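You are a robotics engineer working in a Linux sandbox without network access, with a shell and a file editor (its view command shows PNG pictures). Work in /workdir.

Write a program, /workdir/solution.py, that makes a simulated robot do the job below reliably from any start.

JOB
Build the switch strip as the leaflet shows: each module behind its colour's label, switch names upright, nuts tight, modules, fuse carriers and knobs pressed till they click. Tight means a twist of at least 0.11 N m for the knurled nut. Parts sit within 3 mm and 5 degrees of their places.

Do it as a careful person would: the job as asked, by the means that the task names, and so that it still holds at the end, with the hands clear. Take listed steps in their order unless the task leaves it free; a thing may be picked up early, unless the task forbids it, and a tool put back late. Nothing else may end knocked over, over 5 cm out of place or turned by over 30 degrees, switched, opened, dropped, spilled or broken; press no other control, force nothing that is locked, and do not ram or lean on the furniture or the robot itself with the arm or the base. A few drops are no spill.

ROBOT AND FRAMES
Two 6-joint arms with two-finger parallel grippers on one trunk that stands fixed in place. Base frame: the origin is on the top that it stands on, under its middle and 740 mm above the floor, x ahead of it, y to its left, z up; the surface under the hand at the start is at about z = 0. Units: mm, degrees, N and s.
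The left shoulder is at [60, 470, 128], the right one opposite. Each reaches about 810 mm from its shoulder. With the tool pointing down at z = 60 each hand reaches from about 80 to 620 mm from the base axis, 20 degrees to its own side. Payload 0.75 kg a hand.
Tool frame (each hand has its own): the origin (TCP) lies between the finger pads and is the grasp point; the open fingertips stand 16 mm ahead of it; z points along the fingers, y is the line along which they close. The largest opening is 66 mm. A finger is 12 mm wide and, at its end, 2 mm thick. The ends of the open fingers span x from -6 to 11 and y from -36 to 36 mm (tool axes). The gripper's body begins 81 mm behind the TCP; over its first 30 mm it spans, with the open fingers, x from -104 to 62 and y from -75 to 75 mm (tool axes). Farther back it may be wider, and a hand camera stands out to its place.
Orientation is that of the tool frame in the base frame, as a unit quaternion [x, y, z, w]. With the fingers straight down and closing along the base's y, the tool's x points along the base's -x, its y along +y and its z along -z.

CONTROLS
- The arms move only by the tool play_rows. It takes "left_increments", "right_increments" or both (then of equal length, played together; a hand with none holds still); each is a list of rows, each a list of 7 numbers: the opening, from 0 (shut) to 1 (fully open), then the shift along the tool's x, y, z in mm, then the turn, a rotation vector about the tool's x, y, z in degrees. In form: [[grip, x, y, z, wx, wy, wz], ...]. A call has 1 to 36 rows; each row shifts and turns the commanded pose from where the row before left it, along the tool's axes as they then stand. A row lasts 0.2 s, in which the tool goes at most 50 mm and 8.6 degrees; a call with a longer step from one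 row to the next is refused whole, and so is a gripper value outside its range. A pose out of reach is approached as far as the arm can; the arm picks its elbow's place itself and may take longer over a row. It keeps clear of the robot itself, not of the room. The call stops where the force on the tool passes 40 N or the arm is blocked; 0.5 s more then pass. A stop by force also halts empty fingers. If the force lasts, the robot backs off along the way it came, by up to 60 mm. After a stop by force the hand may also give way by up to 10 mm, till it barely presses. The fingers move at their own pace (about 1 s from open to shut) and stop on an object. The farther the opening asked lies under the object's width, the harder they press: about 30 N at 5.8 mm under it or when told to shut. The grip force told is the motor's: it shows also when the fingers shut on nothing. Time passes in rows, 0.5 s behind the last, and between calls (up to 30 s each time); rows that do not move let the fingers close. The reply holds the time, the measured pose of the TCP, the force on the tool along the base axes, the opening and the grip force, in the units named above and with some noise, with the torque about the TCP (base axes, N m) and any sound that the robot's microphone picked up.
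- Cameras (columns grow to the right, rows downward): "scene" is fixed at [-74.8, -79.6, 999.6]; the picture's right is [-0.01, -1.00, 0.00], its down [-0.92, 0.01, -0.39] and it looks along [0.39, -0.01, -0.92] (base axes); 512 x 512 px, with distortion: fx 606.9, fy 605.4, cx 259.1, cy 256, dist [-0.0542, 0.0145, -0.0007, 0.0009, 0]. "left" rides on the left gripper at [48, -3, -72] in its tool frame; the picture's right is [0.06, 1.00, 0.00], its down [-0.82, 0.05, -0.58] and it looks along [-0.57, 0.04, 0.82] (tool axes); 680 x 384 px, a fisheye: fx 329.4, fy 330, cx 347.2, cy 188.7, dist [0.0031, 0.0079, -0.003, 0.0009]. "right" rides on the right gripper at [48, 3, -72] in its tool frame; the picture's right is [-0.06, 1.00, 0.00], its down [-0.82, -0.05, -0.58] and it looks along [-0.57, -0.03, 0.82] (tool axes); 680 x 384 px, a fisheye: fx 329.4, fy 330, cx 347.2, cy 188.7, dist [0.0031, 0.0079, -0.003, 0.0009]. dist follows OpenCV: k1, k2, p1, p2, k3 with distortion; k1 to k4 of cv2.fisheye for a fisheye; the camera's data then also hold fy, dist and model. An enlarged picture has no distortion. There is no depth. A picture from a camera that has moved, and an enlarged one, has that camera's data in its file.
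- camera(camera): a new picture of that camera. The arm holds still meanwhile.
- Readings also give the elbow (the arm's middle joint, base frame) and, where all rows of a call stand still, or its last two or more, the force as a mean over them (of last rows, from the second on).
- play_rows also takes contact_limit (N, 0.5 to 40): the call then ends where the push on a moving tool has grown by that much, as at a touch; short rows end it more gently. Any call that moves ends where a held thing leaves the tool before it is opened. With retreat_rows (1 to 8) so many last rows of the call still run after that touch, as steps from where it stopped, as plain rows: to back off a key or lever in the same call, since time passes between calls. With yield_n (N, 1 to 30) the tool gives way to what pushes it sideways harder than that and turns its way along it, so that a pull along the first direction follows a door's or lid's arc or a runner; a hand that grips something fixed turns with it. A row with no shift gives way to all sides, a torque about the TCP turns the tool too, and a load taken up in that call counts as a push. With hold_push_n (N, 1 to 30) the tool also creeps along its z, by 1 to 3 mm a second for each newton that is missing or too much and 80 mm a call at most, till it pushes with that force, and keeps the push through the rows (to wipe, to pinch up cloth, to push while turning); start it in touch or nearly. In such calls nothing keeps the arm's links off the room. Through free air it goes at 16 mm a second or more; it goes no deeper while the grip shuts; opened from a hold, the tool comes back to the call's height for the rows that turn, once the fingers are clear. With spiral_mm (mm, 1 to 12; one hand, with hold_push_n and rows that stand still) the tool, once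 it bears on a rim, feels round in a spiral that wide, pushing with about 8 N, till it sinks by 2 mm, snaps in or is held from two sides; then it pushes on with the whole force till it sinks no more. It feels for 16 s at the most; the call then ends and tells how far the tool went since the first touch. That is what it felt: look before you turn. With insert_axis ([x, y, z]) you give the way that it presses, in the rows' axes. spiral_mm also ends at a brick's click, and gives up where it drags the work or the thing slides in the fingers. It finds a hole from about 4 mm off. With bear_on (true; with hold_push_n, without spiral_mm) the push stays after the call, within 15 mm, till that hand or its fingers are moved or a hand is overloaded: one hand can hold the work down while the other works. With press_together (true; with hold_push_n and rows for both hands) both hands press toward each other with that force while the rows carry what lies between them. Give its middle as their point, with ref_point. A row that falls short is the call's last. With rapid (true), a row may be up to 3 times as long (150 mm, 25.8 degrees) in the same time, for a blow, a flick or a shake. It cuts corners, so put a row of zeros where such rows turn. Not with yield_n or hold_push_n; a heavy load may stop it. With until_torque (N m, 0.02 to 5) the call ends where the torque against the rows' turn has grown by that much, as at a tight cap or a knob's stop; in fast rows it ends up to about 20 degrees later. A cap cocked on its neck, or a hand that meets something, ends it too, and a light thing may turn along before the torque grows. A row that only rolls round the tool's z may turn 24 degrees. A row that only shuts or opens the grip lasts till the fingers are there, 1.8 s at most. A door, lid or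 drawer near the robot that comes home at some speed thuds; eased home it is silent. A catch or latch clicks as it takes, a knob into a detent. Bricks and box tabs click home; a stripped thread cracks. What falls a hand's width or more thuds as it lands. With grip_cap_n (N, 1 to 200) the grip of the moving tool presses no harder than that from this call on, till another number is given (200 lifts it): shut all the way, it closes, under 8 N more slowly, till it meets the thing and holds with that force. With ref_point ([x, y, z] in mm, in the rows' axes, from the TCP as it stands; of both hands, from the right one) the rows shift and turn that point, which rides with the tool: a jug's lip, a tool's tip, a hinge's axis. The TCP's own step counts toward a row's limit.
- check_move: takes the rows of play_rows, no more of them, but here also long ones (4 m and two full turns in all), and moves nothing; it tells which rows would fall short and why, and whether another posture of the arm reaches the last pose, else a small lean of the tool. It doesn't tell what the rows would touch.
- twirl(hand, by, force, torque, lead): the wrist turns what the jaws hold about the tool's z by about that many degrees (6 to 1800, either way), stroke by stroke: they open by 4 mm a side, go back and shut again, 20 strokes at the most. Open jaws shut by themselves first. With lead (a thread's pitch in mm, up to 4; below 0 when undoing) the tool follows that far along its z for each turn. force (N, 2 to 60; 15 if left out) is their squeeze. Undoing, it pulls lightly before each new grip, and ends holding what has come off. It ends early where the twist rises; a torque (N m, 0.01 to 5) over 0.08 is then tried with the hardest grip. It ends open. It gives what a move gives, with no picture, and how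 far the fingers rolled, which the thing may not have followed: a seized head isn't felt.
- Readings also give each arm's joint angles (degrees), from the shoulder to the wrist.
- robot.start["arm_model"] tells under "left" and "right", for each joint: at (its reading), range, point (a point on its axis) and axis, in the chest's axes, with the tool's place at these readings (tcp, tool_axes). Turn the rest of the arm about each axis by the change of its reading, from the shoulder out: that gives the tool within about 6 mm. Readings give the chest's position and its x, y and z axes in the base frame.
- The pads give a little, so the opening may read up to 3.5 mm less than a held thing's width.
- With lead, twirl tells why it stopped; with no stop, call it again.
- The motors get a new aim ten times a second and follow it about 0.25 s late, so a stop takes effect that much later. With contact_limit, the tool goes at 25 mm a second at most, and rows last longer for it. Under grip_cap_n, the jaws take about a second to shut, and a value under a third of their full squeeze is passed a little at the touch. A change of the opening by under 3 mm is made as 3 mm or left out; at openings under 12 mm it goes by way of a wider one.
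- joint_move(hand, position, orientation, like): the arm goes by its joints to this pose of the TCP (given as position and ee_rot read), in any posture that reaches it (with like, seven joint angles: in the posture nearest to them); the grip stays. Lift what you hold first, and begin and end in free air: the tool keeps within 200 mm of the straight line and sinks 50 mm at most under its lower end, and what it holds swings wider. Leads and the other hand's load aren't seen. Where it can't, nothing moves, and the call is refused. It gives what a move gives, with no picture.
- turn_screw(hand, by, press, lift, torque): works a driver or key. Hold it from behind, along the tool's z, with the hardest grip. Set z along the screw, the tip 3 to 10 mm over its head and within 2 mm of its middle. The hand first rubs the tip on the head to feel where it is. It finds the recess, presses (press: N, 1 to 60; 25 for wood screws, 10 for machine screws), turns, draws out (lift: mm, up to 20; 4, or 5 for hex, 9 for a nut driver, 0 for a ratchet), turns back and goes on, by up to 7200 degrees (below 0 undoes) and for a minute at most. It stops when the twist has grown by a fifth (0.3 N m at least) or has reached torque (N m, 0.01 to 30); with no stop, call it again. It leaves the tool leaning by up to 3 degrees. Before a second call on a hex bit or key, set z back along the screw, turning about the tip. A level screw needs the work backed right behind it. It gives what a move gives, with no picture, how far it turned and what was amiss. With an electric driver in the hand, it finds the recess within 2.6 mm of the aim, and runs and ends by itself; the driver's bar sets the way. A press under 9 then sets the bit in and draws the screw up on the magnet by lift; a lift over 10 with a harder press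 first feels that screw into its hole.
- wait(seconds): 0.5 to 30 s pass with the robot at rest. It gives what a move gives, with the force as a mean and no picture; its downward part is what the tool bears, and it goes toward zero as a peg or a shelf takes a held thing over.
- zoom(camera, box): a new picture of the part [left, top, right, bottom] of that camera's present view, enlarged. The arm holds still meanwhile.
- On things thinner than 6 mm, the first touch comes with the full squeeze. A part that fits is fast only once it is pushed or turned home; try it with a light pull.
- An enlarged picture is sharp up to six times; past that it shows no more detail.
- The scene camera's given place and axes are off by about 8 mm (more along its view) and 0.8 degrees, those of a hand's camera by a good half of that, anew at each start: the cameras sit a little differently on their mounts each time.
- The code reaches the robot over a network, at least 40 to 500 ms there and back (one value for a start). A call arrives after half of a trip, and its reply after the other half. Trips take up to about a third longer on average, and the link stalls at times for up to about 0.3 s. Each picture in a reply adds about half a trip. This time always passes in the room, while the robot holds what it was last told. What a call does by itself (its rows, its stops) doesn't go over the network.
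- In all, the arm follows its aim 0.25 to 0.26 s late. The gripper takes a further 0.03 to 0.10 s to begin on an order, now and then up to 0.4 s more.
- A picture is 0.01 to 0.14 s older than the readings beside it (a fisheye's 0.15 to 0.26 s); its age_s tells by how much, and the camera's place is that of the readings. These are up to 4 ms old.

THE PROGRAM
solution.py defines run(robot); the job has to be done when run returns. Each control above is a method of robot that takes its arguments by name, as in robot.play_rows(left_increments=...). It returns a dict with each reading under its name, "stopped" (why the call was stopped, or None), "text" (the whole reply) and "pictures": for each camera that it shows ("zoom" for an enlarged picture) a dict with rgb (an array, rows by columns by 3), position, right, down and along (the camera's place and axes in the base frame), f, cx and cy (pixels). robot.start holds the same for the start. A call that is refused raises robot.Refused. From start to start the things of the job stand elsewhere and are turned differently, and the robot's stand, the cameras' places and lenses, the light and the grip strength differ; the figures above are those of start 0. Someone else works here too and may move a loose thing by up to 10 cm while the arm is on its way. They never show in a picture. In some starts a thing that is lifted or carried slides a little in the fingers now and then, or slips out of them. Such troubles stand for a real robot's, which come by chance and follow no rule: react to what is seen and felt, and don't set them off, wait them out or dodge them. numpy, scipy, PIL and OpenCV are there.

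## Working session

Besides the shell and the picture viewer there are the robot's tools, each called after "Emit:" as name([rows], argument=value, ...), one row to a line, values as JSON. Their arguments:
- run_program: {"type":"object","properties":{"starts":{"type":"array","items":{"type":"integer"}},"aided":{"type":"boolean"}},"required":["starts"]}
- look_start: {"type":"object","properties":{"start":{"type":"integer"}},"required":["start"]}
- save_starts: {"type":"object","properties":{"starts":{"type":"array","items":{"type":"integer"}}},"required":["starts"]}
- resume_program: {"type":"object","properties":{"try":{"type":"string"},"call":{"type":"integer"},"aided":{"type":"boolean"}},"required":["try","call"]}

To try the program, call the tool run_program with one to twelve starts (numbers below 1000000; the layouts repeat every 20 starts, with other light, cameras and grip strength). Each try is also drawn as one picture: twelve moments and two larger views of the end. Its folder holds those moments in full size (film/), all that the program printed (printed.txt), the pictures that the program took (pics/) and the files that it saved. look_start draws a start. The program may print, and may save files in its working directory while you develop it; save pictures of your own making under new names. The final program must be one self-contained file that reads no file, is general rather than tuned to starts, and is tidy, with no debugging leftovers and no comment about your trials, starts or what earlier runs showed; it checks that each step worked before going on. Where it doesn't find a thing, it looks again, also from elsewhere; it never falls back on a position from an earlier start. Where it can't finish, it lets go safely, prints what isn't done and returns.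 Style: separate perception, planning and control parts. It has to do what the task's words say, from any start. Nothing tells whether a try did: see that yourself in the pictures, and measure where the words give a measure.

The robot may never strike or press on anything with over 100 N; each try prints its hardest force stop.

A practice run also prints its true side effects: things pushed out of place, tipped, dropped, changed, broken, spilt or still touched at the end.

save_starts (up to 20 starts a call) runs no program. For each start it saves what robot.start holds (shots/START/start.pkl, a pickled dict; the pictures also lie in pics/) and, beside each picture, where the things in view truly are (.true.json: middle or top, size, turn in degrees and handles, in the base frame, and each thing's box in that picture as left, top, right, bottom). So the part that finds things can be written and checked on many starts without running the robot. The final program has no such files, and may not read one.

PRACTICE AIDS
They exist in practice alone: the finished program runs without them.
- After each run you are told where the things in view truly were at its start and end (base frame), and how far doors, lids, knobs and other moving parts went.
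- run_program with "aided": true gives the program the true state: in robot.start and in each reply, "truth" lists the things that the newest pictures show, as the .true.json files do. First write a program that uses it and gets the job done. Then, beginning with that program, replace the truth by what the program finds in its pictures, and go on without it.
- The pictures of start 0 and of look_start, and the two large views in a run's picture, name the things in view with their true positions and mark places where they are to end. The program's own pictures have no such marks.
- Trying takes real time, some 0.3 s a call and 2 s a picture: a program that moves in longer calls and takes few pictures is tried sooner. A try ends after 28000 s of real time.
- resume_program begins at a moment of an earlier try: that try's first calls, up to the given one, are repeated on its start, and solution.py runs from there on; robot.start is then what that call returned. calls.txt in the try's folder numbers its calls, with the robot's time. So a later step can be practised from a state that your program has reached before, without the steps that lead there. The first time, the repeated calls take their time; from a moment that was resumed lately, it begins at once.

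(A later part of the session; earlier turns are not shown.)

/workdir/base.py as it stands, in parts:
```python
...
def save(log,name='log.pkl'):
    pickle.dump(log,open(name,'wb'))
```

```bash
cd /workdir && cat src/f_control.py | sed -n 1,420p
```

```text
# ======================================================================================================
# Control
# ======================================================================================================

class Arm:
    """One arm with its gripper and camera.

    A joint only moves once its command leads it by the width of its friction, so the arm keeps track of
    that lead and reverses it ahead of each change of direction.
    """

    STIFFNESS = np.array([1600, 2300, 2300]) / DEG     # of waist, shoulder and elbow, in N mm a radian

    def __init__(self, robot, side):
        self.robot, self.side, self.sign = robot, side, 1 if side == "left" else -1
        start = robot.start
        self.kinematics = Kinematics(start["arm_model"][side], start["chest position"])
        self.lead = np.zeros(6)
        self.grip = FULL_OPENING
        self.white = np.ones(3)
        self.sounds = ""
        self.load = None
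        self._read(start)
        self.lens = start["pictures"][side]
        self.model = ArmModel(self.kinematics, inverse(self.kinematics.forward(self.motors)) @ camera_pose(self.lens))

    @property
    def tool(self):
        return self.model.tool(self.motors)

    @property
    def camera(self):
        return self.tool @ self.model.mount

    @property
    def heard_click(self):
        """Whether something has snapped home, and not popped out again since."""
        return self.sounds.rfind("snap") > self.sounds.rfind("pop")

    def _read(self, reply):
        side = self.side
        self.reply = reply
        self.opening = reply[f"{side}_opening"]
        self.force = np.array(not reply.get("stopped") and reply.get(f"{side}_mean force") or reply[f"{side}_ft_force"])
        self.twist = reply[f"{side}_ft_torque"][2]
        self.sounds += str(reply.get("heard") or "")
        coarse = self.kinematics.angles(reply[f"{side}_joint angles"])
        tool, points, axes = self.kinematics.chain(coarse)
        # Joint angles come rounded to a millimetre's worth; the position's reading is ten times finer.
        slopes = np.cross(axes, tool[:3, 3] - points).T
        miss = np.array(reply[f"{side}_position"]) - tool[:3, 3]
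        self.motors = coarse + slopes.T @ np.linalg.solve(slopes @ slopes.T + 1e4 * np.eye(3), miss)
        # The force is reckoned from the motors' torque, so it tells how far each command leads its joint.
        torques = np.cross(axes[:3], points[4] - points[:3]) @ self.force
        self.felt_lead = -(torques - (0, norm(points[4, :2] - points[1, :2]), 120)) / self.STIFFNESS

    def friction(self, posture):
        """Half the width of each joint's dead band; the shoulder's grows with its load."""
        points = self.kinematics.chain(posture)[1]
        reach = norm(points[4, :2] - points[1, :2])
        return np.array([0.27, 0.00145 * reach, np.interp(reach, (450, 560), (0.42, 0.25)), 0.1, 0.08, 0.25]) * DEG

    def _call(self, control, **arguments):
        try:
            self._read(getattr(self.robot, control)(**arguments))
        except self.robot.Refused as refusal:
            raise Interrupted(f"refused: {refusal}") from refusal

    def rows(self, steps, **options):
        """Plays steps (mm and degrees along and about the tool's axes) as they are."""
        rows = [[self.grip / FULL_OPENING, *map(float, step)] for step in steps]
        self._call("play_rows", **{f"{self.side}_increments": rows}, **options)

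    def _play(self, commands, **options):
        """Sends commanded postures as rows, the first one counted from the command that stands."""
        while len(commands):
            standing = self.motors + self.lead
            gap = offset(*self.kinematics.forward([standing, commands[0]]))
            count = int(max(norm(gap[:3]) / 45, norm(gap[3:]) / (8 * DEG))) + 1
            batch, commands = np.split(np.vstack([np.linspace(standing, commands[0], count + 1), commands[1:]]), [37])
            poses = self.kinematics.forward(batch)
            self.rows([offset(a, b) / MM_AND_DEG for a, b in zip(poses, poses[1:])], **options)
            self.lead = batch[-1] - self.motors
            if self.reply["stopped"]:
                self._feel_lead()
                raise Interrupted(self.reply["stopped"])

    def follow(self, postures, rest=2, **options):
        """Moves through postures, one to a row, and rests for some rows at the last."""
        before = anchor = self.motors
        commands, lead, sense = [], self.lead, np.zeros(6)
        for posture in postures:
            friction = self.friction(posture)
            moving = np.abs(posture - anchor) > 0.02 * DEG
            sense = np.where(moving, np.sign(posture - anchor), sense)
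            lead = np.where(moving, sense * friction, lead)
            anchor = np.where(moving, posture, anchor)
            commands.append(posture + lead)
        self._play(np.array(commands + commands[-1:] * rest), **options)
        followed = sense * (self.motors - before) > 0.1 * DEG
        reckoned = np.where(followed, sense * friction, np.clip(self.lead, -friction, friction))
        trust = 1.0 if np.abs(self.motors - before).max() > 10 * DEG else np.array([0.2, 0.7, 0.7])
        self.lead = np.r_[trust * self.felt_lead + (1 - trust) * np.r_[reckoned[0], self.lead[1:3]], reckoned[3:]]

    def posture(self, tool):
        motors = self.model.motors(tool)
        if np.isnan(motors).any():
            raise Interrupted("out of reach")
        return motors

    def swing(self, stops, pace=30.0):
        """Moves all joints evenly from one posture to the next."""
        postures = [self.motors]
        for stop in stops:
            probe = self.kinematics.forward(np.linspace(postures[-1], stop, 13))
            steps = np.array([offset(a, b) for a, b in zip(probe, probe[1:])])
            count = 12 * max(norm(steps[:, :3]).max() / pace, norm(steps[:, 3:]).max() / (6.5 * DEG))
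            if count > 0.01:
                postures += [*np.linspace(postures[-1], stop, int(count) + 2)[1:], stop]
        self.follow(postures, rest=1)

    def line(self, *tools, pace=12.0, **options):
        """Moves the tool straight from pose to pose, by at most pace mm a row."""
        path = [self.tool]
        for tool in tools:
            step = offset(path[-1], tool)
            path += [*between(path[-1], tool, int(max(norm(step[:3]) / pace, norm(step[3:]) / (6 * DEG))) + 1)]
        postures = self.model.motors(np.array(path))[1:-1]
        self.follow([*postures[~np.isnan(postures).any(1)], self.posture(path[-1])], **options)

    def settle(self, tool, point, within, level, angle, tries=10):
        """Corrects by the readings until a point that rides with the tool is where a pose close by puts it."""
        owed = np.zeros(3)
        for attempt in range(tries):
            miss = offset(self.tool @ shift(*point), tool @ shift(*point)) / (1 + attempt / tries)
            way = tool[:3, :3] @ miss[:3]
            if norm(miss[3:]) > angle * DEG:
                self.line(tool)
            elif norm(way[:2]) > within or abs(way[2]) > level:
                before = self.motors
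                frame, points, axes = self.kinematics.chain(before + self.model.errors[:6])
                slopes = np.cross(axes[:3], apply(frame, point) - points[:3])
                step = np.linalg.solve(slopes.T, way)
                step = np.where(np.abs(step) * norm(slopes) > 0.3, step, 0)
                # A joint that a load kept from stirring at the last try is asked for that much more.
                step += np.where(owed * step > 0, owed, 0)
                self.follow([before + np.r_[step, 0, 0, 0]])
                stuck = (np.abs(self.motors - before)[:3] < 0.2 * np.abs(step)) & (abs(way[2]) > level)
                owed = np.where(stuck, np.clip(step, -0.4 * DEG, 0.4 * DEG), 0)
            else:
                return
        if norm(way[:2]) > 3 or abs(way[2]) > level + 2:
            raise Interrupted("the hand does not come to its place")

        self.grip = float(np.clip(opening, 0, FULL_OPENING))
        self.rows(np.zeros((1, 6)))

    def _feel_lead(self):
        self.lead = np.r_[self.felt_lead, 0, 0, 0]

    def bear_down(self, force):
        """Loads shoulder and elbow so that the fingers press straight down on what they touch."""
        tool, points, axes = self.kinematics.chain(self.motors)
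        torques = np.cross(axes[:3], tool[:3, 3] - points[:3]) @ -Z * force
        lead = np.r_[torques / self.STIFFNESS, 0, 0, 0] + self.friction(self.motors) * (0, 1, 1, 0, 0, 0) * (force > 0)
        count = int(np.abs(lead - self.lead).max() / (0.6 * DEG)) + 1
        self._play(self.motors + np.vstack([np.linspace(self.lead, lead, count + 1)[1:], lead, lead]))

    def feel_in(self, width):
        """Bears lightly along the fingers and feels round in a spiral until what they hold sinks into its hole."""
        self.rows(np.zeros((2, 6)), hold_push_n=3, spiral_mm=width)
        self._feel_lead()

    def roll(self, angle, pace, **options):
        """Turns the last joint to an angle, by at most pace degrees a row. Tells why it stopped short, if it did."""
        way = (angle - self.motors[5]) / DEG
        count = min(int(abs(way) / pace) + 1, 36)
        self.rows(np.tile((0, 0, 0, 0, 0, np.clip(way / count, -pace, pace)), (count, 1)), **options)
        self._feel_lead()
        return self.reply["stopped"] or ""

    def view(self, box, blockers=()):
        """An enlarged picture of a part of the camera's field."""
        picture = self.robot.zoom(camera=self.side, box=[int(round(edge)) for edge in box])["pictures"]["zoom"]
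        fingers = [piece.placed(self.tool) for side in (-1, 1) for piece in finger(side, self.opening, 1.0)]
        return View(picture, self.camera, fingers + list(blockers), self.white)

    def view_of(self, point, half_width, blockers=()):
        """An enlarged picture of what lies within half_width of a point."""
        lens, seen = self.lens, apply(inverse(self.camera), point)
        corners = (seen[:2] + half_width * np.array([[-1, -1], [1, -1], [-1, 1], [1, 1]])) / seen[2]
        radius = norm(corners)
        angle = np.arctan(radius)
        bent = angle * (1 + sum(k * angle ** (2 * n + 2) for n, k in enumerate(lens["dist"])))
        pixels = corners * (bent / radius)[:, None] * (lens["f"], lens["fy"]) + (lens["cx"], lens["cy"])
        size = np.array(lens["rgb"].shape[1::-1])
        return self.view(np.r_[np.clip(pixels.min(0), 0, size - 60), np.clip(pixels.max(0), 60, size)], blockers)


class Traffic:
    """Moves one arm at a time through free air, with the other one parked at its side."""

    def __init__(self, robot, world):
        self.world = world
        self.arms = [Arm(robot, side) for side in ("right", "left")]
        self.out = set(self.arms)

    def _go(self, arm, posture):
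        route = plan_route(arm, Terrain(self.world), posture)
        if route is None:
            raise Interrupted("no free way")
        arm.swing(route, 22 if arm.load else 30)

    def park(self, arm):
        if arm in self.out:
            arm.grip = FULL_OPENING
            self._go(arm, np.array([arm.sign * 3, -22, 108, 0, 94, 0]) * DEG)
            self.out.discard(arm)

    def travel(self, arm, posture):
        for other in self.out - {arm}:
            self.park(other)
        self.out.add(arm)
        self._go(arm, posture)

    def look(self, aim, distance, arms=None, **wish):
        """Brings the camera that does it best over a point, and gives its arm."""
        terrain, options = Terrain(self.world), []
        for arm in arms or self.arms:
            cost, posture = plan_look(arm, terrain, aim, distance, **wish)
            options.append((cost + 0.5 * (arm not in self.out), arm, posture))
        cost, arm, posture = min(options, key=lambda option: option[0])
        if not np.isfinite(cost):
            raise Interrupted("no place to look from")
        arm.grip = FULL_OPENING
        self.travel(arm, posture)
        return arm


class Lookout:
    """Takes the pictures from which the arms are calibrated and the world is known."""

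    WIDE = (110, 0, 580, 300)

    def __init__(self, world, traffic):
        self.world, self.traffic = world, traffic
        self.calibration = Calibration([arm.model for arm in traffic.arms])
        self.slants = itertools.cycle([(-12, 0), (10, 28), (10, -28)])

    def _sight_frame(self, arm, is_first):
        """Adds a sighting of the frame. Tells whether the frame was found."""
        view, frame = arm.view(self.WIDE), self.world.strip
        # Before an arm's first sighting, the frame may seem to be far off, and above or below the table.
        reach, tries, heights = (64, 30, range(-24, 25, 12)) if is_first else (20, 5, (0,))
        if frame is None:
            ranges = np.arange(200, 470, 4), np.arange(-320, 220, 4), np.arange(-108, -71, 3)
        else:
            steps = np.arange(-reach, reach + 1, 4)
            ranges = frame[0, 3] + steps, frame[1, 3] + steps, heading(frame) + np.arange(-12, 13, 3)
        match = find_long_part([view], FRAME, *ranges, (20, 20, 20, 5, 5, 5), tries, heights)[1]
        if match.support < 0.8 or match.count < 100:
            return False
        self.calibration.add_frame(arm.model, arm.motors, match)
        self.world.strip = self.calibration.frame
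        arm.white = white_of(view, view.camera @ match.seen)
        return True

    def calibrate(self, arm):
        """Looks at the frame from all sides, which tells the errors of the arm's joints and camera."""
        for x, y in ((290, -80), (290, 40), (330, -200), (230, -80)):
            if self.world.strip is None:
                self.traffic.travel(arm, arm.posture(pose(DOWN, (x, y, 270))))
                self._sight_frame(arm, is_first=True)
        if self.world.strip is None:
            raise Interrupted("the strip's frame is not in sight")
        side, count = arm.sign, 0
        for yaw, lean, along, distance in ((-45, (0, 0), 60, 250), (0, (0, 0), 70, 200), (-90, (0, 0), 60, 190),
                                           (-170, (10, 20), 80, 220), (70, (0, 0), 110, 190), (-60, (-25, 0), 60, 220),
                                           (-120, (0, 0), 90, 230), (30, (10, -15), 70, 230), (-20, (15, 10), 30, 240)):
            if count < 6:
                with contextlib.suppress(Interrupted):
                    self.traffic.look(apply(self.world.strip, (-side * along, 0, FRAME_TOP)), distance, [arm],
                                      yaw=side * yaw, lean=(lean[0], side * lean[1]))
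                    count += self._sight_frame(arm, is_first=count == 0)
        if count < 4:
            raise Interrupted(f"the {arm.side} arm cannot be calibrated")

    def view_labels(self, arm):
        self.traffic.look(apply(self.world.strip, (-arm.sign * 70, -28, 20)), 220, [arm], yaw=0, lean=(-25, 0))
        return arm.view(self.WIDE)

    def survey(self, arm):
        """Pictures of the arm's half of the table."""
        views = []
        for x in (428, 308, 188, 68):
            self.traffic.travel(arm, arm.posture(pose(DOWN, (x, 160 if arm.sign > 0 else -310, 260))))
            views.append(arm.view(self.WIDE))
        return views

    def open_up(self):
        """Calibrates the arms, reads the labels and finds the things on the table. Gives the leaflet's steps."""
        world, labels, views = self.world, [], []
        for arm in self.traffic.arms:
            self.calibrate(arm)
        for arm in reversed(self.traffic.arms):
            labels.append(self.view_labels(arm))
            views.append(self.survey(arm))
        steps = leaflet_steps(read_labels(labels, world.strip))
        world.seats = [seat for step in steps for seat in step]
        far, views = [view for side in views for view in side[:2]], [view for side in views for view in side]
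        for view in views:
            view.block(world.blockers())
        view, match = find_long_part(far, LEAFLET, np.arange(420, 640, 4), np.arange(-400, 200, 6),
                                     np.arange(-114, -65, 2), (20, 20, 0.5, 2, 0.2, 5))
        note('leaflet', match.support, match.count)
        if match.support < 0.5:
            raise Interrupted("the leaflet is not in sight")
        place = view.camera @ match.seen
        world.leaflet = pose(about(Z, heading(place)), place[:3, 3] * (1, 1, 0))
        self._find_fascia(far, np.arange(330, 540, 4), np.arange(-450, 250, 4), np.arange(-114, -65, 3), 0.6)
        for view in views:
            view.block(world.blockers())
            world.absorb(find_things(view))
        return steps

    def _find_fascia(self, views, xs, ys, headings, least):
        """Looks for the fascia lying face up on the table. least: the support that its fit needs."""
        view, match = find_long_part(views, FASCIA.shape, xs, ys, headings, (20, 20, 0.5, 0.2, 0.2, 5))
        note('fascia', match.support, match.count)
        if match.support < least or match.count < 300 * least:
            return None
        thing = Thing([Reading(FASCIA, view.camera @ match.seen, match.support, {"brass": match.merit})])
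        self.world.things.append(thing)
        return thing

    def _fascia_near(self, place):
        spot, steps = place[:3, 3] * (1, 1, 0), np.arange(-120, 121, 4)
        arm = self.traffic.look(spot, 300, yaw=heading(place) % 180 - 90)
        found = self._find_fascia([arm.view(self.WIDE, self.world.blockers(fascia=False))], spot[0] + steps,
                                  spot[1] + steps, heading(place) + np.arange(-30, 31, 3), 0.85)
        if found:
            return found
        views = [arm.view(self.WIDE)]
        self.traffic.look(spot, 300, [arm], yaw=heading(arm.tool @ HALF_TURN), lean=(-12, 0))
        return self._adopt(find_fallen_fascia(views + [arm.view(self.WIDE)], place), "brass", 400)

    def _perched_near(self, kind, colour, spot, reach):
        """Looks for a part that has fallen onto or against something: from above, and at a new slant each time."""
        arm = self.traffic.look(spot, 190)
        views = [arm.view_of(spot, 75)]
        self.traffic.look(spot, 190, [arm], yaw=heading(arm.tool @ HALF_TURN), lean=next(self.slants))
        views.append(arm.view_of(spot, 75))
        guesses = Terrain(self.world).perches(kind, spot, reach)
        return self._adopt(find_perched(views, kind, colour, guesses), colour, 32)

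    def _adopt(self, readings, colour, least):
        """Makes a thing of the first reading that scores enough and is not of a part already known."""
        for reading in readings:
            if reading.support > 0.58 and reading.scores[colour] > least and not self.world.accounts_for(reading):
                log('adopt', f'{reading.support:.2f}', reading.middle, reading.pose[2, :3], reading.scores, reading.perched)
                self.world.things.append(Thing([reading]))
                return self.world.things[-1]
        return None

    def inspect(self, thing):
        """Looks closely at a thing. It is forgotten if it is not there."""
        world, reading = self.world, thing.readings[0]
        if reading.kind is FASCIA:
            world.things.remove(thing)
            found = self._fascia_near(reading.pose)
        elif reading.perched:
            world.things.remove(thing)
            sought = reading.kind, max(reading.scores, key=reading.scores.get), thing.middle, 25
            found = self._perched_near(*sought) or self._perched_near(*sought)
        else:
            wish = {}
            if reading.kind is CARRIER and abs(reading.pose[2, 2]) < 0.5:
                # Only its rating tells the top of a lying carrier from the bottom: look at one end.
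                axis = np.arctan2(reading.pose[1, 2], reading.pose[0, 2]) / DEG
                wish = dict(yaw=(axis + 90) % 180 - 90, lean=(-15, 0), yaw_scale=20)
            arm = self.traffic.look(thing.middle, 175, **wish)
            view = arm.view_of(thing.middle, 72, world.blockers())
            world.review(view, thing)
            note('inspect', arm.side, view.camera, arm.tool, arm.white, thing.middle, [[(r.kind.name, r.pose, r.support, r.scores) for r in t.readings] for t in world.things if norm(t.middle - thing.middle) < 22])
            found = world.near(thing.middle)
        if found:
            found.checked = True

    def look_into(self, seat):
        """The pose of the part that is in a seat, or None."""
        place = self.world.strip @ seat.place
        top = apply(place, Z * seat.kind.size[2])
        if seat.kind is FASCIA:
            return find_seated(self.traffic.look(top, 260, yaw=0).view(self.WIDE), seat, place)
        return find_seated(self.traffic.look(top, 160, yaw=0, lean=(-10, 0)).view_of(top, 45), seat, place)

    def _hiding_places(self, last_seen):
        """Points on the strip, the fascia and the loose things round about, where a part may have come to lie."""
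        readings = [thing.readings[0] for thing in self.world.things]
        long_parts = [self.world.strip] + [reading.pose for reading in readings if reading.kind is FASCIA]
        points = [apply(place, (x, 0, 30)) for place in long_parts for x in (-135, -45, 45, 135)]
        for point in [last_seen] + [reading.middle for reading in readings]:
            if norm(points - point).min() > 45:
                points.append(point)
        return [point for point in points if norm(point - last_seen) < 220]

    def search(self, seat, last_seen):
        """Looks over the table and what stands on it, outward from a point, until a thing for a seat turns up."""
        table = np.array([last_seen, *itertools.product(range(70, 520, 140), range(-560, 460, 140), (0,))])
        spots = [(spot, False) for spot in table]
        if seat.kind is not FASCIA:
            spots += [(spot, True) for spot in self._hiding_places(last_seen)]
        for spot, raised in sorted(spots, key=lambda one: norm(one[0] - last_seen) + 70 * one[1]):
            with contextlib.suppress(Interrupted):
                if seat.kind is FASCIA:
                    self._fascia_near(pose(self.world.strip[:3, :3], spot))
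                elif raised:
                    self._perched_near(seat.kind, seat.colour, spot, 55)
                else:
```

```bash
cd /workdir && python3 - <<'E'
import json,glob,re
from PIL import Image, ImageDraw
calls=[l.split() for l in open('runs/066_start244/calls.txt')]
zooms=[(int(c[0]),float(c[1])) for c in calls if c[3]=='zoom']
fs=sorted(glob.glob('runs/066_start244/pics/*zoom*.json'))
print(len(zooms),len(fs),fs[:3])
sel=[]
for (n,t),f in zip(zooms,fs):
    if 620<n<790:
        j=json.load(open(f)); print(n,t,f[-16:],j['position'],j['along'],j['right'],j['f'])
        sel.append((n,t,f.replace('.json','.png')))
W=260
im=Image.new('RGB',(W*6,W*((len(sel)+5)//6)))
for k,(n,t,f) in enumerate(sel):
    p=Image.open(f).convert('RGB'); p.thumbnail((W,W)); ImageDraw.Draw(p).text((2,2),f'{n} {t}',fill=(255,0,0)); im.paste(p,(k%6*W,k//6*W))
im.save('tmp/m244.png')
E
```

```text
124 124 ['runs/066_start244/pics/004_zoom.json', 'runs/066_start244/pics/007_zoom.json', 'runs/066_start244/pics/010_zoom.json']
624 1686.6 cs/682_zoom.json [513.0, -394.1, 190.3] [-0.2155, -0.2162, -0.9523] [0.6629, -0.7485, 0.0199] 703.0
626 1694.2 cs/684_zoom.json [210.0, -194.6, 181.1] [0.11, -0.3285, -0.9381] [0.9798, 0.1948, 0.0467] 692.5
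628 1698.1 cs/686_zoom.json [255.2, -190.5, 183.8] [0.0056, -0.3307, -0.9437] [0.9981, -0.0554, 0.0253] 688.1
631 1710.9 cs/689_zoom.json [244.1, -204.5, 118.2] [-0.4967, 0.1588, -0.8533] [-0.2927, -0.9562, -0.0076] 747.6
640 1734.2 cs/698_zoom.json [278.2, 31.8, 168.9] [0.2958, -0.5448, -0.7847] [0.904, 0.4252, 0.0456] 722.7
728 1995.4 cs/789_zoom.json [592.4, -408.0, 197.9] [-0.2325, 0.0677, -0.9703] [-0.3223, -0.9466, 0.0111] 721.4
731 2011.5 cs/792_zoom.json [570.7, -323.1, 200.4] [0.214, -0.3087, -0.9268] [0.9745, 0.1334, 0.1807] 750.1
733 2016.5 cs/794_zoom.json [580.0, -361.7, 282.7] [-0.0462, -0.169, -0.9845] [0.9398, -0.3413, 0.0145] 590.8
735 2023.9 cs/796_zoom.json [606.8, -385.3, 184.9] [-0.1152, -0.332, -0.9363] [0.9397, -0.342, 0.0057] 685.3
737 2028.7 cs/798_zoom.json [584.4, -346.5, 200.3] [-0.0619, -0.1709, -0.9833] [0.9472, -0.3207, -0.0039] 737.4
739 2032.1 cs/800_zoom.json [563.5, -315.4, 197.6] [0.1917, -0.3161, -0.9292] [0.9776, 0.146, 0.152] 721.4
741 2044.9 cs/803_zoom.json [497.6, -282.6, 269.5] [-0.0964, -0.333, -0.938] [0.9422, -0.3344, 0.0219] 570.9
743 2050.9 cs/805_zoom.json [495.9, -430.3, 271.3] [-0.1725, -0.282, -0.9438] [0.8234, -0.5672, 0.0189] 575.2
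745 2057.1 cs/807_zoom.json [637.7, -351.2, 193.5] [0.0, 0.0022, -1.0] [0.8253, -0.5646, -0.0013] 738.9
747 2061.0 cs/809_zoom.json [655.1, -376.5, 185.2] [-0.23, 0.3214, -0.9186] [0.3961, -0.8314, -0.3899] 760.3
750 2082.4 cs/812_zoom.json [503.3, -325.6, 208.3] [-0.2033, -0.2303, -0.9516] [0.6554, -0.7541, 0.0425] 733.8
752 2086.1 cs/814_zoom.json [430.4, -265.0, 190.2] [0.2686, -0.5268, -0.8064] [0.7987, -0.3462, 0.4922] 727.5
754 2100.9 cs/816_zoom.json [648.1, -403.4, 204.4] [-0.1097, -0.0737, -0.9912] [0.4443, -0.8957, 0.0175] 727.5
756 2105.7 cs/818_zoom.json [622.7, -313.0, 189.0] [0.2646, -0.6364, -0.7245] [0.9261, -0.0418, 0.3749] 727.5
759 2122.9 cs/821_zoom.json [477.6, -137.7, 275.9] [-0.1985, 0.0761, -0.9771] [-0.3306, -0.9437, -0.0062] 568.8
761 2128.9 cs/823_zoom.json [342.1, -286.2, 280.8] [-0.2008, 0.1004, -0.9745] [-0.3156, -0.9483, -0.0326] 579.6
763 2134.4 cs/825_zoom.json [341.4, -419.1, 281.8] [-0.1257, 0.2031, -0.9711] [-0.7498, -0.6603, -0.0411] 575.2
765 2140.6 cs/827_zoom.json [483.0, -557.8, 277.5] [-0.0136, 0.2438, -0.9697] [-0.9807, -0.1923, -0.0346] 568.8
767 2148.0 cs/829_zoom.json [340.1, -136.2, 272.2] [-0.2016, 0.0859, -0.9757] [-0.3187, -0.9477, -0.0176] 562.5
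769 2153.8 cs/832_zoom.json [219.9, -42.6, 187.8] [-0.2282, 0.0405, -0.9728] [-0.0457, -0.9985, -0.0308] 703.0
771 2162.4 cs/834_zoom.json [182.9, -58.6, 115.0] [0.5652, 0.2587, -0.7833] [-0.4451, 0.8951, -0.0256] 753.5
779 2180.6 cs/842_zoom.json [317.8, -320.8, 179.8] [-0.2143, 0.5016, -0.8382] [-0.8933, -0.4476, -0.0395] 722.7
```

View /workdir/tmp/m244.png

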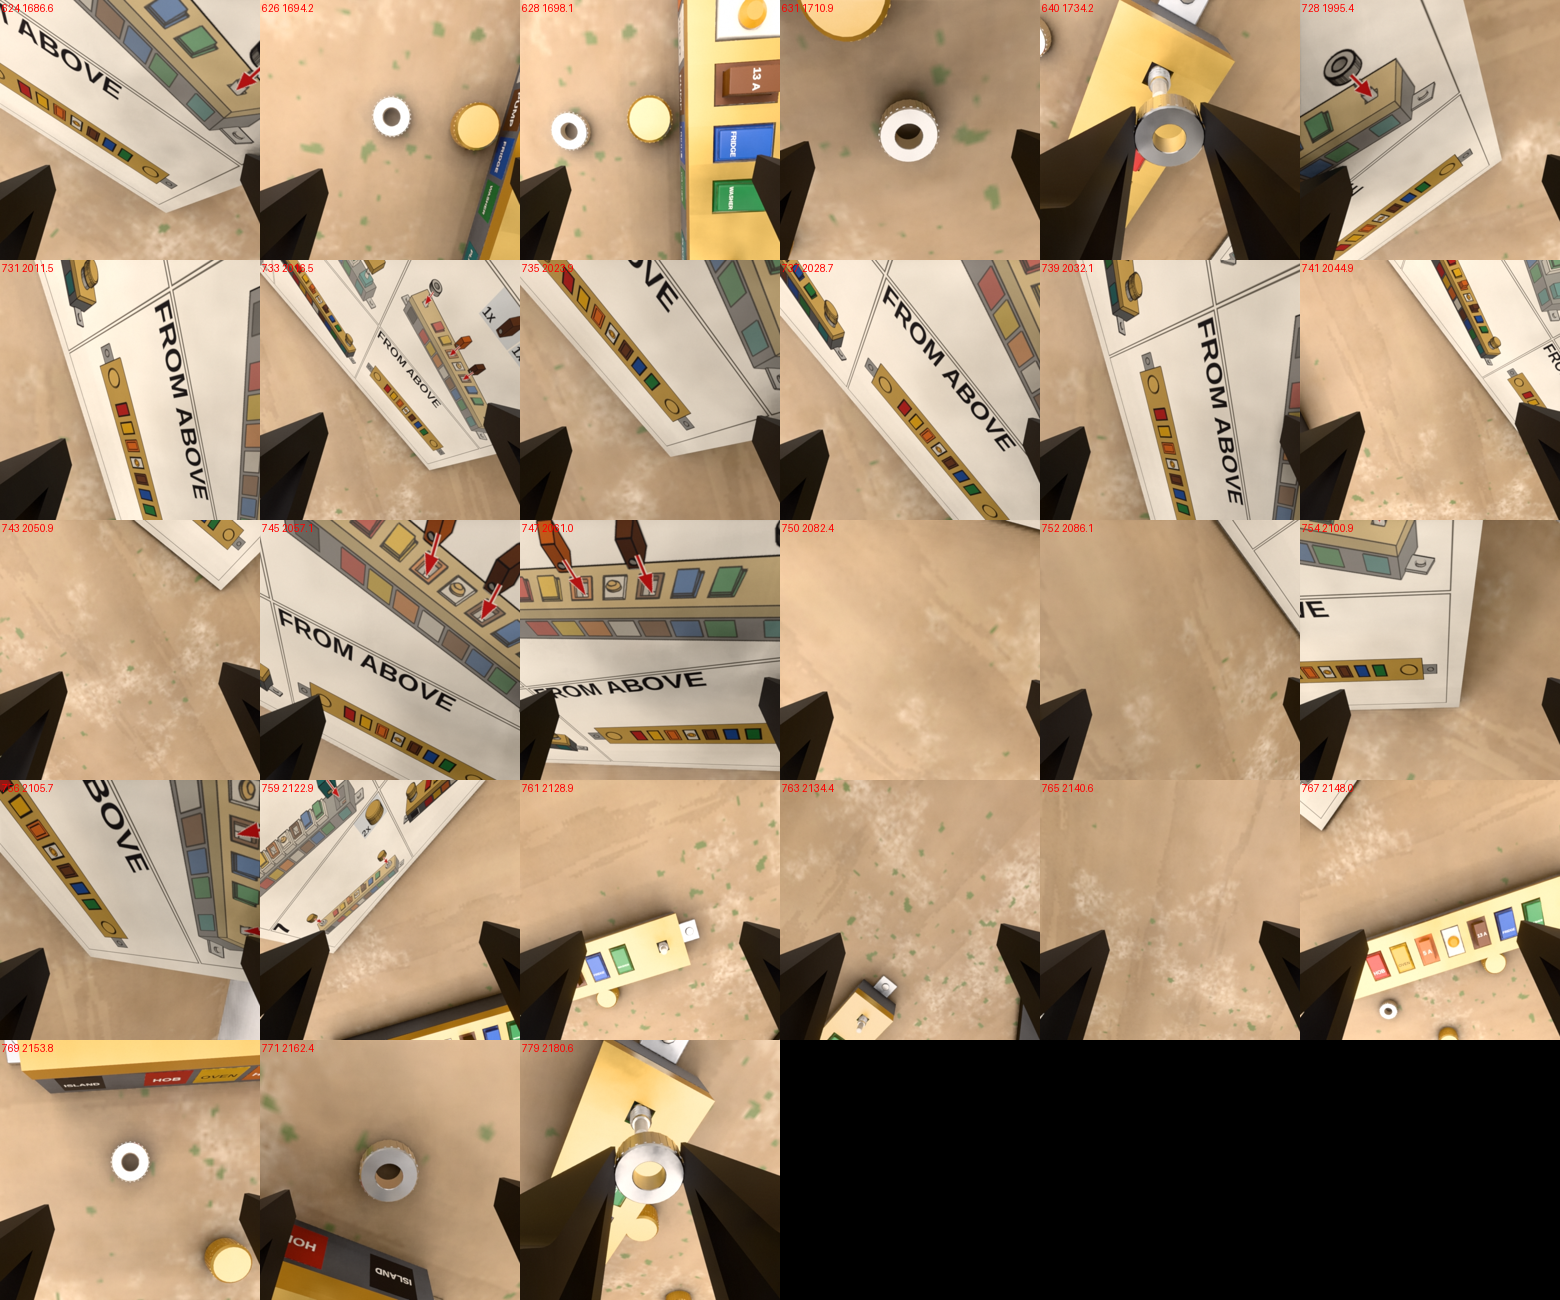

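```bash
cd /workdir && cat src/e_plan.py
```

```text
# ======================================================================================================
# Planning
# ======================================================================================================

FULL_OPENING = 66.0
PLAY = 9.0          # how much wider than a part the fingers open to pass it
SHOVE_OPENING = 4.0
STAGING_COST = 3.0
SWERVE = np.array([15, 8, 12, 20, 12, 40]) * DEG


def hand_body():
    """Points on the gripper's body, its two cameras and the wrist, in the tool frame."""
    rail, camera = block(70, 154, -125, -81, x=-5), block(38, 50, -120, -66, x=47)
    back_camera = np.r_[block(0.1, 46, -125, -94, x=-104), block(0.1, 46, -150, -81, x=-40)]
    return np.vstack([skin(part, 15) for part in (rail, camera, back_camera, rings((45, -230), (45, -125), sides=8))])


HAND_BODY = hand_body()
FINGER = np.vstack([skin(piece.corners, spacing) for piece, spacing in zip(finger(1, 0), (4, 12))])


def finger_points(opening):
    spread = FINGER + Y * opening / 2
    return np.vstack([spread, spread * (1, -1, 1)])


class Terrain:
    """The height of all that a hand must keep clear of, mapped with a tight, a roomy and a wide margin."""

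    CORNER, SIZE = np.array([-250, -850]), (1150, 1700)

    def __init__(self, world, without=None):
        if world.leaflet is None:
            bodies = [block(2000, 2000, 0, 70), *self.tent(pose(about(Z, -90), (420, 0, 0)), 800)]
            bodies += [solid.corners for solid in World.ROBOT]
        else:
            bodies = self.tent(world.leaflet, 216) + [solid.corners for solid in world.fixtures()]
            readings = [thing.readings[0] for thing in world.things if thing is not without]
            bodies += [apply(one.pose, solid.corners) for one in readings for solid in one.kind.shape.solids]
        bodies.sort(key=lambda corners: corners[:, 2].max())
        self.tight, self.roomy, self.wide = (self._draw(bodies, margin) for margin in (1, 8, 22))
        # Someone may have moved a part to anywhere, so a long way passes over the whole table as over a part.
        self.cruise = np.maximum(self.roomy, 40)

    @staticmethod
    def tent(place, half_width):
        """The standing leaflet as a stack of slabs."""
        return [apply(place, block(2 * half_width, 242 - 0.86 * z, z, z + 10, y=115 + 0.057 * z))
                for z in range(0, 270, 10)]

    def _draw(self, bodies, margin):
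        heights = np.zeros(self.SIZE, np.float32)
        for corners in bodies:
            outline = cv2.convexHull((corners[:, 1::-1] - self.CORNER[::-1]).round().astype(np.int32))
            cv2.fillConvexPoly(heights, outline, float(corners[:, 2].max()))
            cv2.polylines(heights, [outline], True, float(corners[:, 2].max()), 2 * margin)
        return heights

    def under(self, heights, points):
        cells = np.clip((points[..., :2] - self.CORNER + 0.5).astype(int), 0, np.array(self.SIZE) - 1)
        return heights[cells[..., 0], cells[..., 1]]

    def clearance(self, heights, frames, points):
        """For each of a stack of frames, the least height above the map of points that ride with it."""
        least = [np.zeros(0)]
        for first in range(0, len(frames), 500):
            placed = apply(frames[first:first + 500].astype(np.float32), points.astype(np.float32))
            least.append((placed[..., 2] - self.under(heights, placed)).min(1))
        return np.concatenate(least)

    def perches(self, kind, centre, reach):
        """For each attitude of a part, its poses when it is let down onto what stands round a point."""
        steps = np.arange(-reach, reach + 1, 2.5)
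        spots = centre + np.array(list(itertools.product(steps, steps, (0,))))
        spots = np.vstack([centre, spots[self.under(self.wide, spots) > 0]])
        core = kind.skin[::2] - 3 * np.sign(kind.skin[::2].round() - Z * kind.size[2] / 2)
        rolls = [about(Y, roll) for roll in np.arange(0, 181, 22.5)]
        if not kind.is_round:
            rolls += [about(X, roll) for roll in np.arange(22.5, 180, 22.5)]
            rolls += [about(Y, 90) @ about(Z, roll) for roll in (22.5, 45, 67.5, 112.5, 135, 157.5)]
        for roll, yaw in itertools.product(rolls, range(0, 360, 12)):
            poses = pose(about(Z, yaw) @ roll, spots) @ shift(z=-kind.size[2] / 2)
            poses[:, 2, 3] -= self.clearance(self.tight, poses, core) - 3
            yield np.vstack([shift(z=-sunk) @ poses for sunk in (0, 5, 10, 15, 20)])

    def headroom(self, tools, load=None, cruising=False):
        """Clearance of a travelling hand, whatever its opening, with its load."""
        points = [HAND_BODY, finger_points(FULL_OPENING)[::3], finger_points(20)[::3]] + ([load.points] if load else [])
        return self.clearance(self.cruise if cruising else self.roomy, tools, np.vstack(points))


@dataclass(eq=False)
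class Grasp:
    tool: np.ndarray    # the tool's pose in the part's frame
    width: float
    fits: bool          # whether the part can go into its seat when it is held like this
    inroad: float = 0   # how far the fingers have to come and go along their length

    def holds(self, opening):
        return -4.5 < opening - self.width < 2.5


@dataclass(eq=False)
class Load:
    """A part in a hand."""
    kind: Kind
    grasp: Grasp
    held: np.ndarray    # the part's pose in the tool frame
    reading: Reading    # how it was found on the table

    @property
    def points(self):
        return apply(self.held, self.kind.skin)


@dataclass(eq=False)
class Move:
    """Take a part from its source with an arm and a grasp, and bring it to a target: its seat, or the table."""
    arm: "Arm"
    grasp: Grasp
    source: np.ndarray
    target: np.ndarray
    is_final: bool
    cost: float


def window_grasps():
    """Pinches through two of the fascia's windows, round the bars beside the middle one: from its face or its back."""
    grasps = []
    for yaw, pitch in itertools.product((90, 270), np.arange(-37.5, 38, 7.5)):
        # From the back, the lower corner of a fingertip can go no farther than to the table.
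        for flip, height in ((0, 8), (180, 12.5 - 5 * abs(np.sin(pitch * DEG)))):
            tool = pose(about(Z, yaw) @ about(Y, flip), Z * height) @ pose(about(Y, pitch) @ DOWN, -X * pitch / 10)
            grasps.append(Grasp(tool @ inverse(PINCH), 37.4, False, 16 * (abs(pitch) > 25)))
    return grasps


def grasps_of(kind):
    """Pinches across the part's length or width, at every pitch about the closing line."""
    grasps = window_grasps() if kind is FASCIA else []
    for yaw, pitch in itertools.product((0, 90, 180, 270), np.arange(-180, 180, 7.5)):
        lengthwise, height = yaw % 180 == 0, kind.collar if pitch == 0 else kind.waist
        width = kind.size[1] if lengthwise else kind.size[0]
        # A nut is held on the wrist's axis, to be turned about it.
        pinch = shift(z=PINCH[2, 3]) if kind is NUT and pitch == 0 else PINCH
        tool = pose(about(Z, yaw) @ about(Y, pitch) @ DOWN, Z * height) @ inverse(pinch)
        if width < FULL_OPENING:
            grasps.append(Grasp(tool, width, pitch == 0 and (lengthwise or kind.is_round)))
    return grasps


def odd_grasps_of(kind):
    """Pinches for a part that no plain one reaches: somewhat aslant, or across its height."""
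    grasps = grasps_of(kind)[::2]
    if kind is not FASCIA:
        # A dimmer is taken beside its shaft, and a lamp's dome may slide off the fingertip.
        height, asides = (kind.size[2], (-13, 13)) if kind is DIMMER else (min(kind.shape.high[2], 39), (0,))
        for side, pitch, aside in itertools.product((-90, 90), range(0, 360, 15), asides):
            tool = pose(about(Z, pitch) @ about(X, side), (0, aside, height / 2)) @ inverse(PINCH)
            if aside * tool[1, 2] < 4:
                grasps.append(Grasp(tool, height, False))
    return [Grasp(grasp.tool @ PINCH @ pose(about(X, slant)) @ inverse(PINCH), grasp.width, False)
            for grasp in grasps for slant in (0, -8, 8)]


def alike(kind, place, named=False):
    """The poses that cannot be told from a part's pose; a name on it, if that counts, leaves just one."""
    yaws = np.arange(0, 360, 15) if kind.is_round else (0,) if named else (0, 180)
    return place @ pose(about(Z, yaws))


def strain(motors):
    """How close postures come to a joint's end, a stretched elbow or a straight wrist; inf if too close."""
    low, high = np.array([-160, -75, 27, -165, 20, -165]), np.array([160, 66, 165, 165, 113, 165])
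    room = np.minimum(motors / DEG - low, high - motors / DEG)
    cost = (np.maximum(1 - room / (20, 10, 35, 20, 15, 20), 0) ** 2) @ (1.5, 1.5, 8, 1.5, 1.5, 1.5)
    return np.where((room > 0).all(-1), cost, np.inf)


def hold_costs(arm, terrain, grasps, places):
    """How awkward it is for an arm to hold a part, for each grasp (rows) at each place (columns)."""
    costs = np.full((len(grasps), len(places)), np.inf)
    holds = np.array([grasp.tool for grasp in grasps])
    pointing, closing = (holds[:, :3, axis] @ places[:, 2, :3].T for axis in (2, 1))
    rows, columns = np.nonzero((pointing < -0.48) & (np.abs(closing) < 0.35))
    if len(rows) == 0:
        return costs
    tools = places[columns] @ holds[rows]
    cost = strain(arm.model.motors(tools)) + 1.5 * (1 + tools[:, 2, 2]) + 12 * tools[:, 2, 1] ** 2
    cost += 0.5 * strain(arm.model.motors(shift(z=45) @ tools))
    alive = np.isfinite(cost)
    room = terrain.clearance(terrain.roomy, tools[alive], HAND_BODY)
    cost[alive] += np.where(room > 7, np.maximum(1 - room / 25, 0), np.inf)
    alive = np.isfinite(cost)
    above, fingers = shift(z=70) @ tools[alive], finger_points(FULL_OPENING)[::5]
    cost[alive] += np.where(terrain.clearance(terrain.roomy, above, fingers) > 10, 0, np.inf)
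    # A hold that only just fits is lost as soon as the part lies a little differently.
    cost[alive] += 1.5 * (terrain.clearance(terrain.wide, above, np.vstack([HAND_BODY[::2], fingers])) < 0)
    widths = np.array([grasp.width for grasp in grasps])[rows]
    for width in set(widths):
        chosen = np.isfinite(cost) & (widths == width)
        points = finger_points(width + PLAY)
        cost[chosen] += np.where(terrain.clearance(terrain.tight, tools[chosen], points) > 0.4, 0, np.inf)
        cost[chosen] += terrain.clearance(terrain.roomy, tools[chosen], points) < 0.4
    costs[rows, columns] = cost
    return costs


def staging_places(terrain, kind, source):
    """Free places on the table where a part can be put down: upright or as it lies, and also on any side
    if it is upside down or askew."""
    lying = kind.fallen(source)[:3, :3]
    rests, spacing, yaws = [np.eye(3)] + [lying] * (not upright(lying)), 45, np.arange(0, 360, 30)
    if kind is FASCIA and upright(lying):
        yaws = heading(source) + np.arange(-10, 11, 5)
    elif lying[2, 2] < -0.9 or lying[2] @ source[2, :3] < 0.98:
        rests, spacing = rests + [about(axis, 90) for axis in ((X, -X) if kind is FASCIA else (X, -X, Y, -Y))], 80
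    near = source[:2, 3] + np.array(list(itertools.product(range(-50, 51, spacing // 2 + 3), repeat=2)))
    spots = np.vstack([near, list(itertools.product(range(90, 500, spacing), range(-450, 451, spacing)))])
    spots = pose(position=np.c_[spots, np.zeros(len(spots))])
    rests = pose(about(Z, yaws))[:, None] @ np.array([kind.resting(rest) for rest in rests])
    places = (spots[:, None] @ rests.reshape(-1, 4, 4)).reshape(-1, 4, 4)
    shadow = (kind.skin - kind.size * Z / 2) * (1 + 10 / kind.size.max()) + kind.size * Z / 2
    return places[~terrain.under(terrain.roomy, apply(places, shadow)).any(1)]


def distrust(arm, grasps, shunned):
    """A further cost for each grasp that moves which have just failed have used."""
    return [2.0 * sum(move.arm is arm and np.allclose(move.grasp.tool, grasp.tool, atol=0.2) for move in shunned)
            for grasp in grasps]


def plan_move(arms, terrain, kind, source, seat, shunned=()):
    """The first move on the cheapest way to a seat, or None. Moves by way of the table stand the part up, turn it
    or pass it on."""
    grasps = grasps_of(kind)
    sources = alike(kind, source, named=True)[:6]
    goals = alike(kind, seat, named=kind in (SWITCH, CARRIER))

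    def table(holds, places):
        """Costs of the chosen holds (arms by grasps) at places."""
        costs = np.full(holds.shape + (len(places),), np.inf)
        for arm, chosen, rows in zip(arms, holds, costs):
            if chosen.any():
                rows[chosen] = hold_costs(arm, terrain, list(itertools.compress(grasps, chosen)), places)
        return costs

    def cheapest(ends, targets, is_final):
        totals = first + ends.min(2)
        side, index = np.unravel_index(totals.argmin(), totals.shape)
        return Move(arms[side], grasps[index], sources[taking[side, index].argmin()],
                    targets[ends[side, index].argmin()], is_final, totals.min())

    every = np.ones((len(arms), len(grasps)), bool)
    taking = table(every, sources)
    first = taking.min(2) + [distrust(arm, grasps, shunned) for arm in arms]
    ends = table(every & [grasp.fits for grasp in grasps], goals)
    if np.isinf(ends).all():
        raise Interrupted("something is in the way at its seat")
    if np.isinf(first).all():
        return None
    best = cheapest(ends, goals, True)
    places = staging_places(terrain, kind, source)
    detour = STAGING_COST + 0.002 * norm(places[:, :3, 3] - source[:3, 3])
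    for depth in (1, 2, 3):
        if best.cost < STAGING_COST * depth + 1.5 or len(places) == 0:
            break
        onward = ends.min(2)
        resting = (table(np.isfinite(onward), places) + onward[..., None]).min((0, 1)) + detour
        useful = places[np.isfinite(resting)]
        if len(useful) == 0:
            break
        ends = table(np.isfinite(first), useful) + resting[np.isfinite(resting)]
        best = min(best, cheapest(ends, useful, False), key=lambda move: move.cost)
        if best.cost > STAGING_COST * (depth + 1) + 1.5:
            ends = table(every, useful) + resting[np.isfinite(resting)]
    return best if np.isfinite(best.cost) else None


def plan_rescue(arms, terrain, kind, source, shunned):
    """A move that takes a part out of a tight or distant spot by an odd grasp, or None."""
    grasps, places, moves = odd_grasps_of(kind), staging_places(terrain, kind, source), []
    onward = np.min([hold_costs(arm, terrain, grasps_of(kind)[::6], places) for arm in arms], axis=(0, 1))
    # A slanting pinch may squeeze the part out, so a straight one is preferred.
    slants = np.array([np.abs(grasp.tool[:3, 1]).max() < 0.999 for grasp in grasps])
    for arm in arms:
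        taking = hold_costs(arm, terrain, grasps, source[None])[:, 0] + distrust(arm, grasps, shunned) + 4 * slants
        for index in taking.argsort()[:6]:
            costs = taking[index] + hold_costs(arm, terrain, [grasps[index]], places)[0] + onward
            costs += 0.004 * norm(places[:, :3, 3] - source[:3, 3])
            moves.append(Move(arm, grasps[index], source, places[costs.argmin()], False, costs.min()))
    return min((move for move in moves if np.isfinite(move.cost)), key=lambda move: move.cost, default=None)


def plan_shove(arms, terrain, reading):
    """An arm and its tool's poses at both ends of a level push that brings a thing into the open, or None."""
    points, fingers = apply(reading.pose, reading.kind.skin), finger_points(SHOVE_OPENING + 4)
    grasps, pushes, efforts = grasps_of(reading.kind), [], []
    for angle, length in itertools.product(range(0, 360, 15), (25, 40, 60, 85)):
        way, across = about(Z, angle).T[:2]
        slide = pose(position=np.linspace(0, length, 16)[:, None] * way)
        if (terrain.clearance(terrain.tight, slide[3:], points).min() < -2
                or terrain.under(terrain.roomy, apply(slide[-1], points)).any()):
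            continue
        # The thing may stop short, slide on or turn a little; it should be easy to take in each case.
        landings = [reading.kind.fallen(shift(*reading.middle + way * (length + miss)) @ pose(about(Z, twist))
                                        @ shift(*-reading.middle) @ reading.pose)
                    for miss, twist in itertools.product((-8, 6), (-15, 0, 15))]
        costs = np.min([hold_costs(arm, terrain, grasps, np.array(landings)) for arm in arms], axis=(0, 1))
        if np.isinf(costs).mean() > 0.5:
            continue
        onward = np.minimum(costs, 20).mean()
        for aside, lean, yaw in itertools.product((0, -4, 4, -8, 8), (0, -19, 19), (0, 180)):
            ahead = points[np.abs((points - reading.middle) @ across - aside) < 14]
            tip = reading.middle * (1, 1, 0) + way * (((ahead - reading.middle) @ way).min() - 9) + across * aside
            rotation = about(Z, angle) @ about(X, lean) @ about(Y, -10) @ about(Z, yaw) @ DOWN
            tools = slide @ pose(rotation, tip) @ inverse(PINCH)
            height = 4 + max(-terrain.clearance(terrain.tight, tools, fingers).min(), points[:, 2].min())
            if height < ahead[:, 2].max() - 4:
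                pushes.append(shift(z=height) @ tools[[0, -1]])
                efforts.append(onward + 0.03 * length + 0.15 * abs(aside) + 0.1 * height)
    if not pushes:
        return None
    bare, ends = Grasp(np.eye(4), SHOVE_OPENING - PLAY, False), np.reshape(pushes, (-1, 4, 4))
    costs = np.array([hold_costs(arm, terrain, [bare], ends).reshape(-1, 2).sum(1) + efforts for arm in arms])
    side, index = np.unravel_index(costs.argmin(), costs.shape)
    return (arms[side], *pushes[index]) if np.isfinite(costs.min()) else None


def plan_put_back(arm, terrain):
    """A free place on the table for the part in a hand, to lie as it lay before."""
    load = arm.load
    places = staging_places(terrain, load.kind, load.reading.pose)
    costs = hold_costs(arm, terrain, [load.grasp], places)[0] + 0.004 * norm(places[:, :3, 3] - load.reading.middle)
    return places[costs.argmin()] if np.isfinite(costs).any() else load.reading.pose


def plan_strokes(arms, terrain, place):
    """The arm that turns a nut best, the tool's pose where a stroke begins, and the last joint's angle at its end."""
    tool = place @ next(grasp.tool for grasp in grasps_of(NUT) if grasp.fits)
    arm = min(arms, key=lambda one: np.nan_to_num(strain(one.model.motors(tool) * (1, 1, 1, 1, 1, 0))))
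    postures = np.tile(arm.model.motors(tool), (31, 1))
    postures[:, 5] = np.linspace(-150, 150, 31) * DEG
    free = terrain.clearance(terrain.roomy, arm.model.tool(postures), HAND_BODY) > 10
    stroke = max(np.split(postures, np.flatnonzero(~free)), key=len)[1:]
    return arm, arm.model.tool(stroke[0]), stroke[-1, 5]


def plan_look(arm, terrain, aim, distance, yaw=None, lean=(18, 0), yaw_scale=30):
    """Cost and posture for looking at a point from a distance, along a line that the fingers leave free.

    The tool is turned about as far as yaw and lean (about its y and x) say; a lean of 18 looks straight down.
    """
    yaws = np.arange(-180, 180, 15) if yaw is None else yaw + np.arange(-60, 61, 15)
    options = np.array(list(itertools.product(yaws, range(-30, 31, 10), range(-30, 31, 10), (0, -25, 35))), float)
    rotations = (about(Z, options[:, 0]) @ DOWN @ about(Y, lean[0] + options[:, 1]) @ about(X, lean[1] + options[:, 2]))
    mount = arm.model.mount
    rays = rotations @ mount[:3, :3] @ (0, -0.31, 0.95)
    tools = pose(rotations, aim - rays * (distance + options[:, 3:]) - rotations @ mount[:3, 3])
    postures = arm.model.motors(tools)
    options[:, 0] = 0 if yaw is None else options[:, 0] - yaw
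    costs = strain(postures) + norm(options / (yaw_scale, 8, 8, 40)) + 0.15 * np.abs(postures - arm.motors).sum(1)
    costs[np.isnan(costs) | (rays[:, 2] > -0.7)] = np.inf
    alive = np.isfinite(costs)
    costs[alive] += np.where(terrain.headroom(tools[alive]) > 22, 0, np.inf)
    return costs.min(), postures[costs.argmin()]


def plan_rise(arm, terrain, tool, room=18):
    """The pose straight above a tool pose from which the hand is free to travel."""
    tools = pose(position=np.arange(15, 130, 5)[:, None] * Z) @ tool
    tools = tools[arm.model.motors(tools)[:, 2] > 24 * DEG]
    return tools[np.minimum(terrain.headroom(tools, arm.load), room).argmax()] if len(tools) else tool


def plan_sidestep(arm, terrain, tool):
    """The nearest pose at the height of a tool pose that is clear of anything tall beside it."""
    tools = pose(position=rings(*((radius, 0) for radius in (0, 12, 24, 40)), sides=8)) @ tool
    free = (terrain.headroom(tools, arm.load) > 5) & (arm.model.motors(tools)[:, 2] > 20 * DEG)
    return tools[free.argmax()]


def plan_route(arm, terrain, goal):
    """Postures to pass on the way to a goal, or None. The arm is raised as far as it has to be,
    and tucked in or swerved aside if that is not enough."""
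    def room(*postures, cruising=False):
        path = np.vstack([np.linspace(a, b, int(np.abs(b - a).max() / (1.5 * DEG)) + 2)
                          for a, b in zip(postures, postures[1:])])
        return terrain.headroom(arm.model.tool(path), arm.load, cruising).min()

    def raised(end):
        """Postures above one end of the way, as far up as the hand gets freely, with their effort."""
        least, found = min(room(end, end) - 3, 8), []
        for lift in (0, 5, 7.5, 10, 17, 28):
            swung = end - np.eye(6)[1] * lift * DEG
            straight = arm.model.motors(shift(z=7 * lift) @ arm.model.tool(end))
            if swung[1] > -95 * DEG and room(end, swung) >= least:
                found.append((lift, swung))
            elif np.isfinite(strain(straight)) and (lift <= 10 or room(end, straight) >= least):
                found.append((lift, straight))
        return found

    start = arm.motors
    enough = min(room(start, start) - 2, room(goal, goal) - 2, 15)
    if np.abs(goal - start).max() < 12 * DEG and room(start, goal) > enough:
        return [goal]
    tucked = [np.r_[posture[0], np.array([-15, 95, 0, 90, 0]) * DEG] for posture in (start, goal)]
    highs = list(itertools.product(raised(start), raised(goal)))
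    options = [(first + last + extra, [high, *middle, higher]) for (first, high), (last, higher) in highs
               for extra, middle in ((0, []), (30, tucked[:1]), (30, tucked[1:]), (50, tucked))]
    chance = np.random.default_rng(0)
    for (first, high), (last, higher) in highs * (150 // len(highs)):
        via = high + (higher - high) * chance.choice((0, 0.5, 1)) + chance.normal(size=6) * SWERVE
        if min(first, last) > 0 and np.isfinite(strain(via)):
            options.append((200, [high, via, higher]))
    best = (-np.inf, None)
    for effort, postures in sorted(options, key=lambda option: option[0]):
        if best[0] > (28 if effort < 200 else 12):
            break
        best = max(best, (room(*postures, cruising=True), postures), key=lambda option: option[0])
    return best[1] + [goal] if best[0] > 5 else None
```

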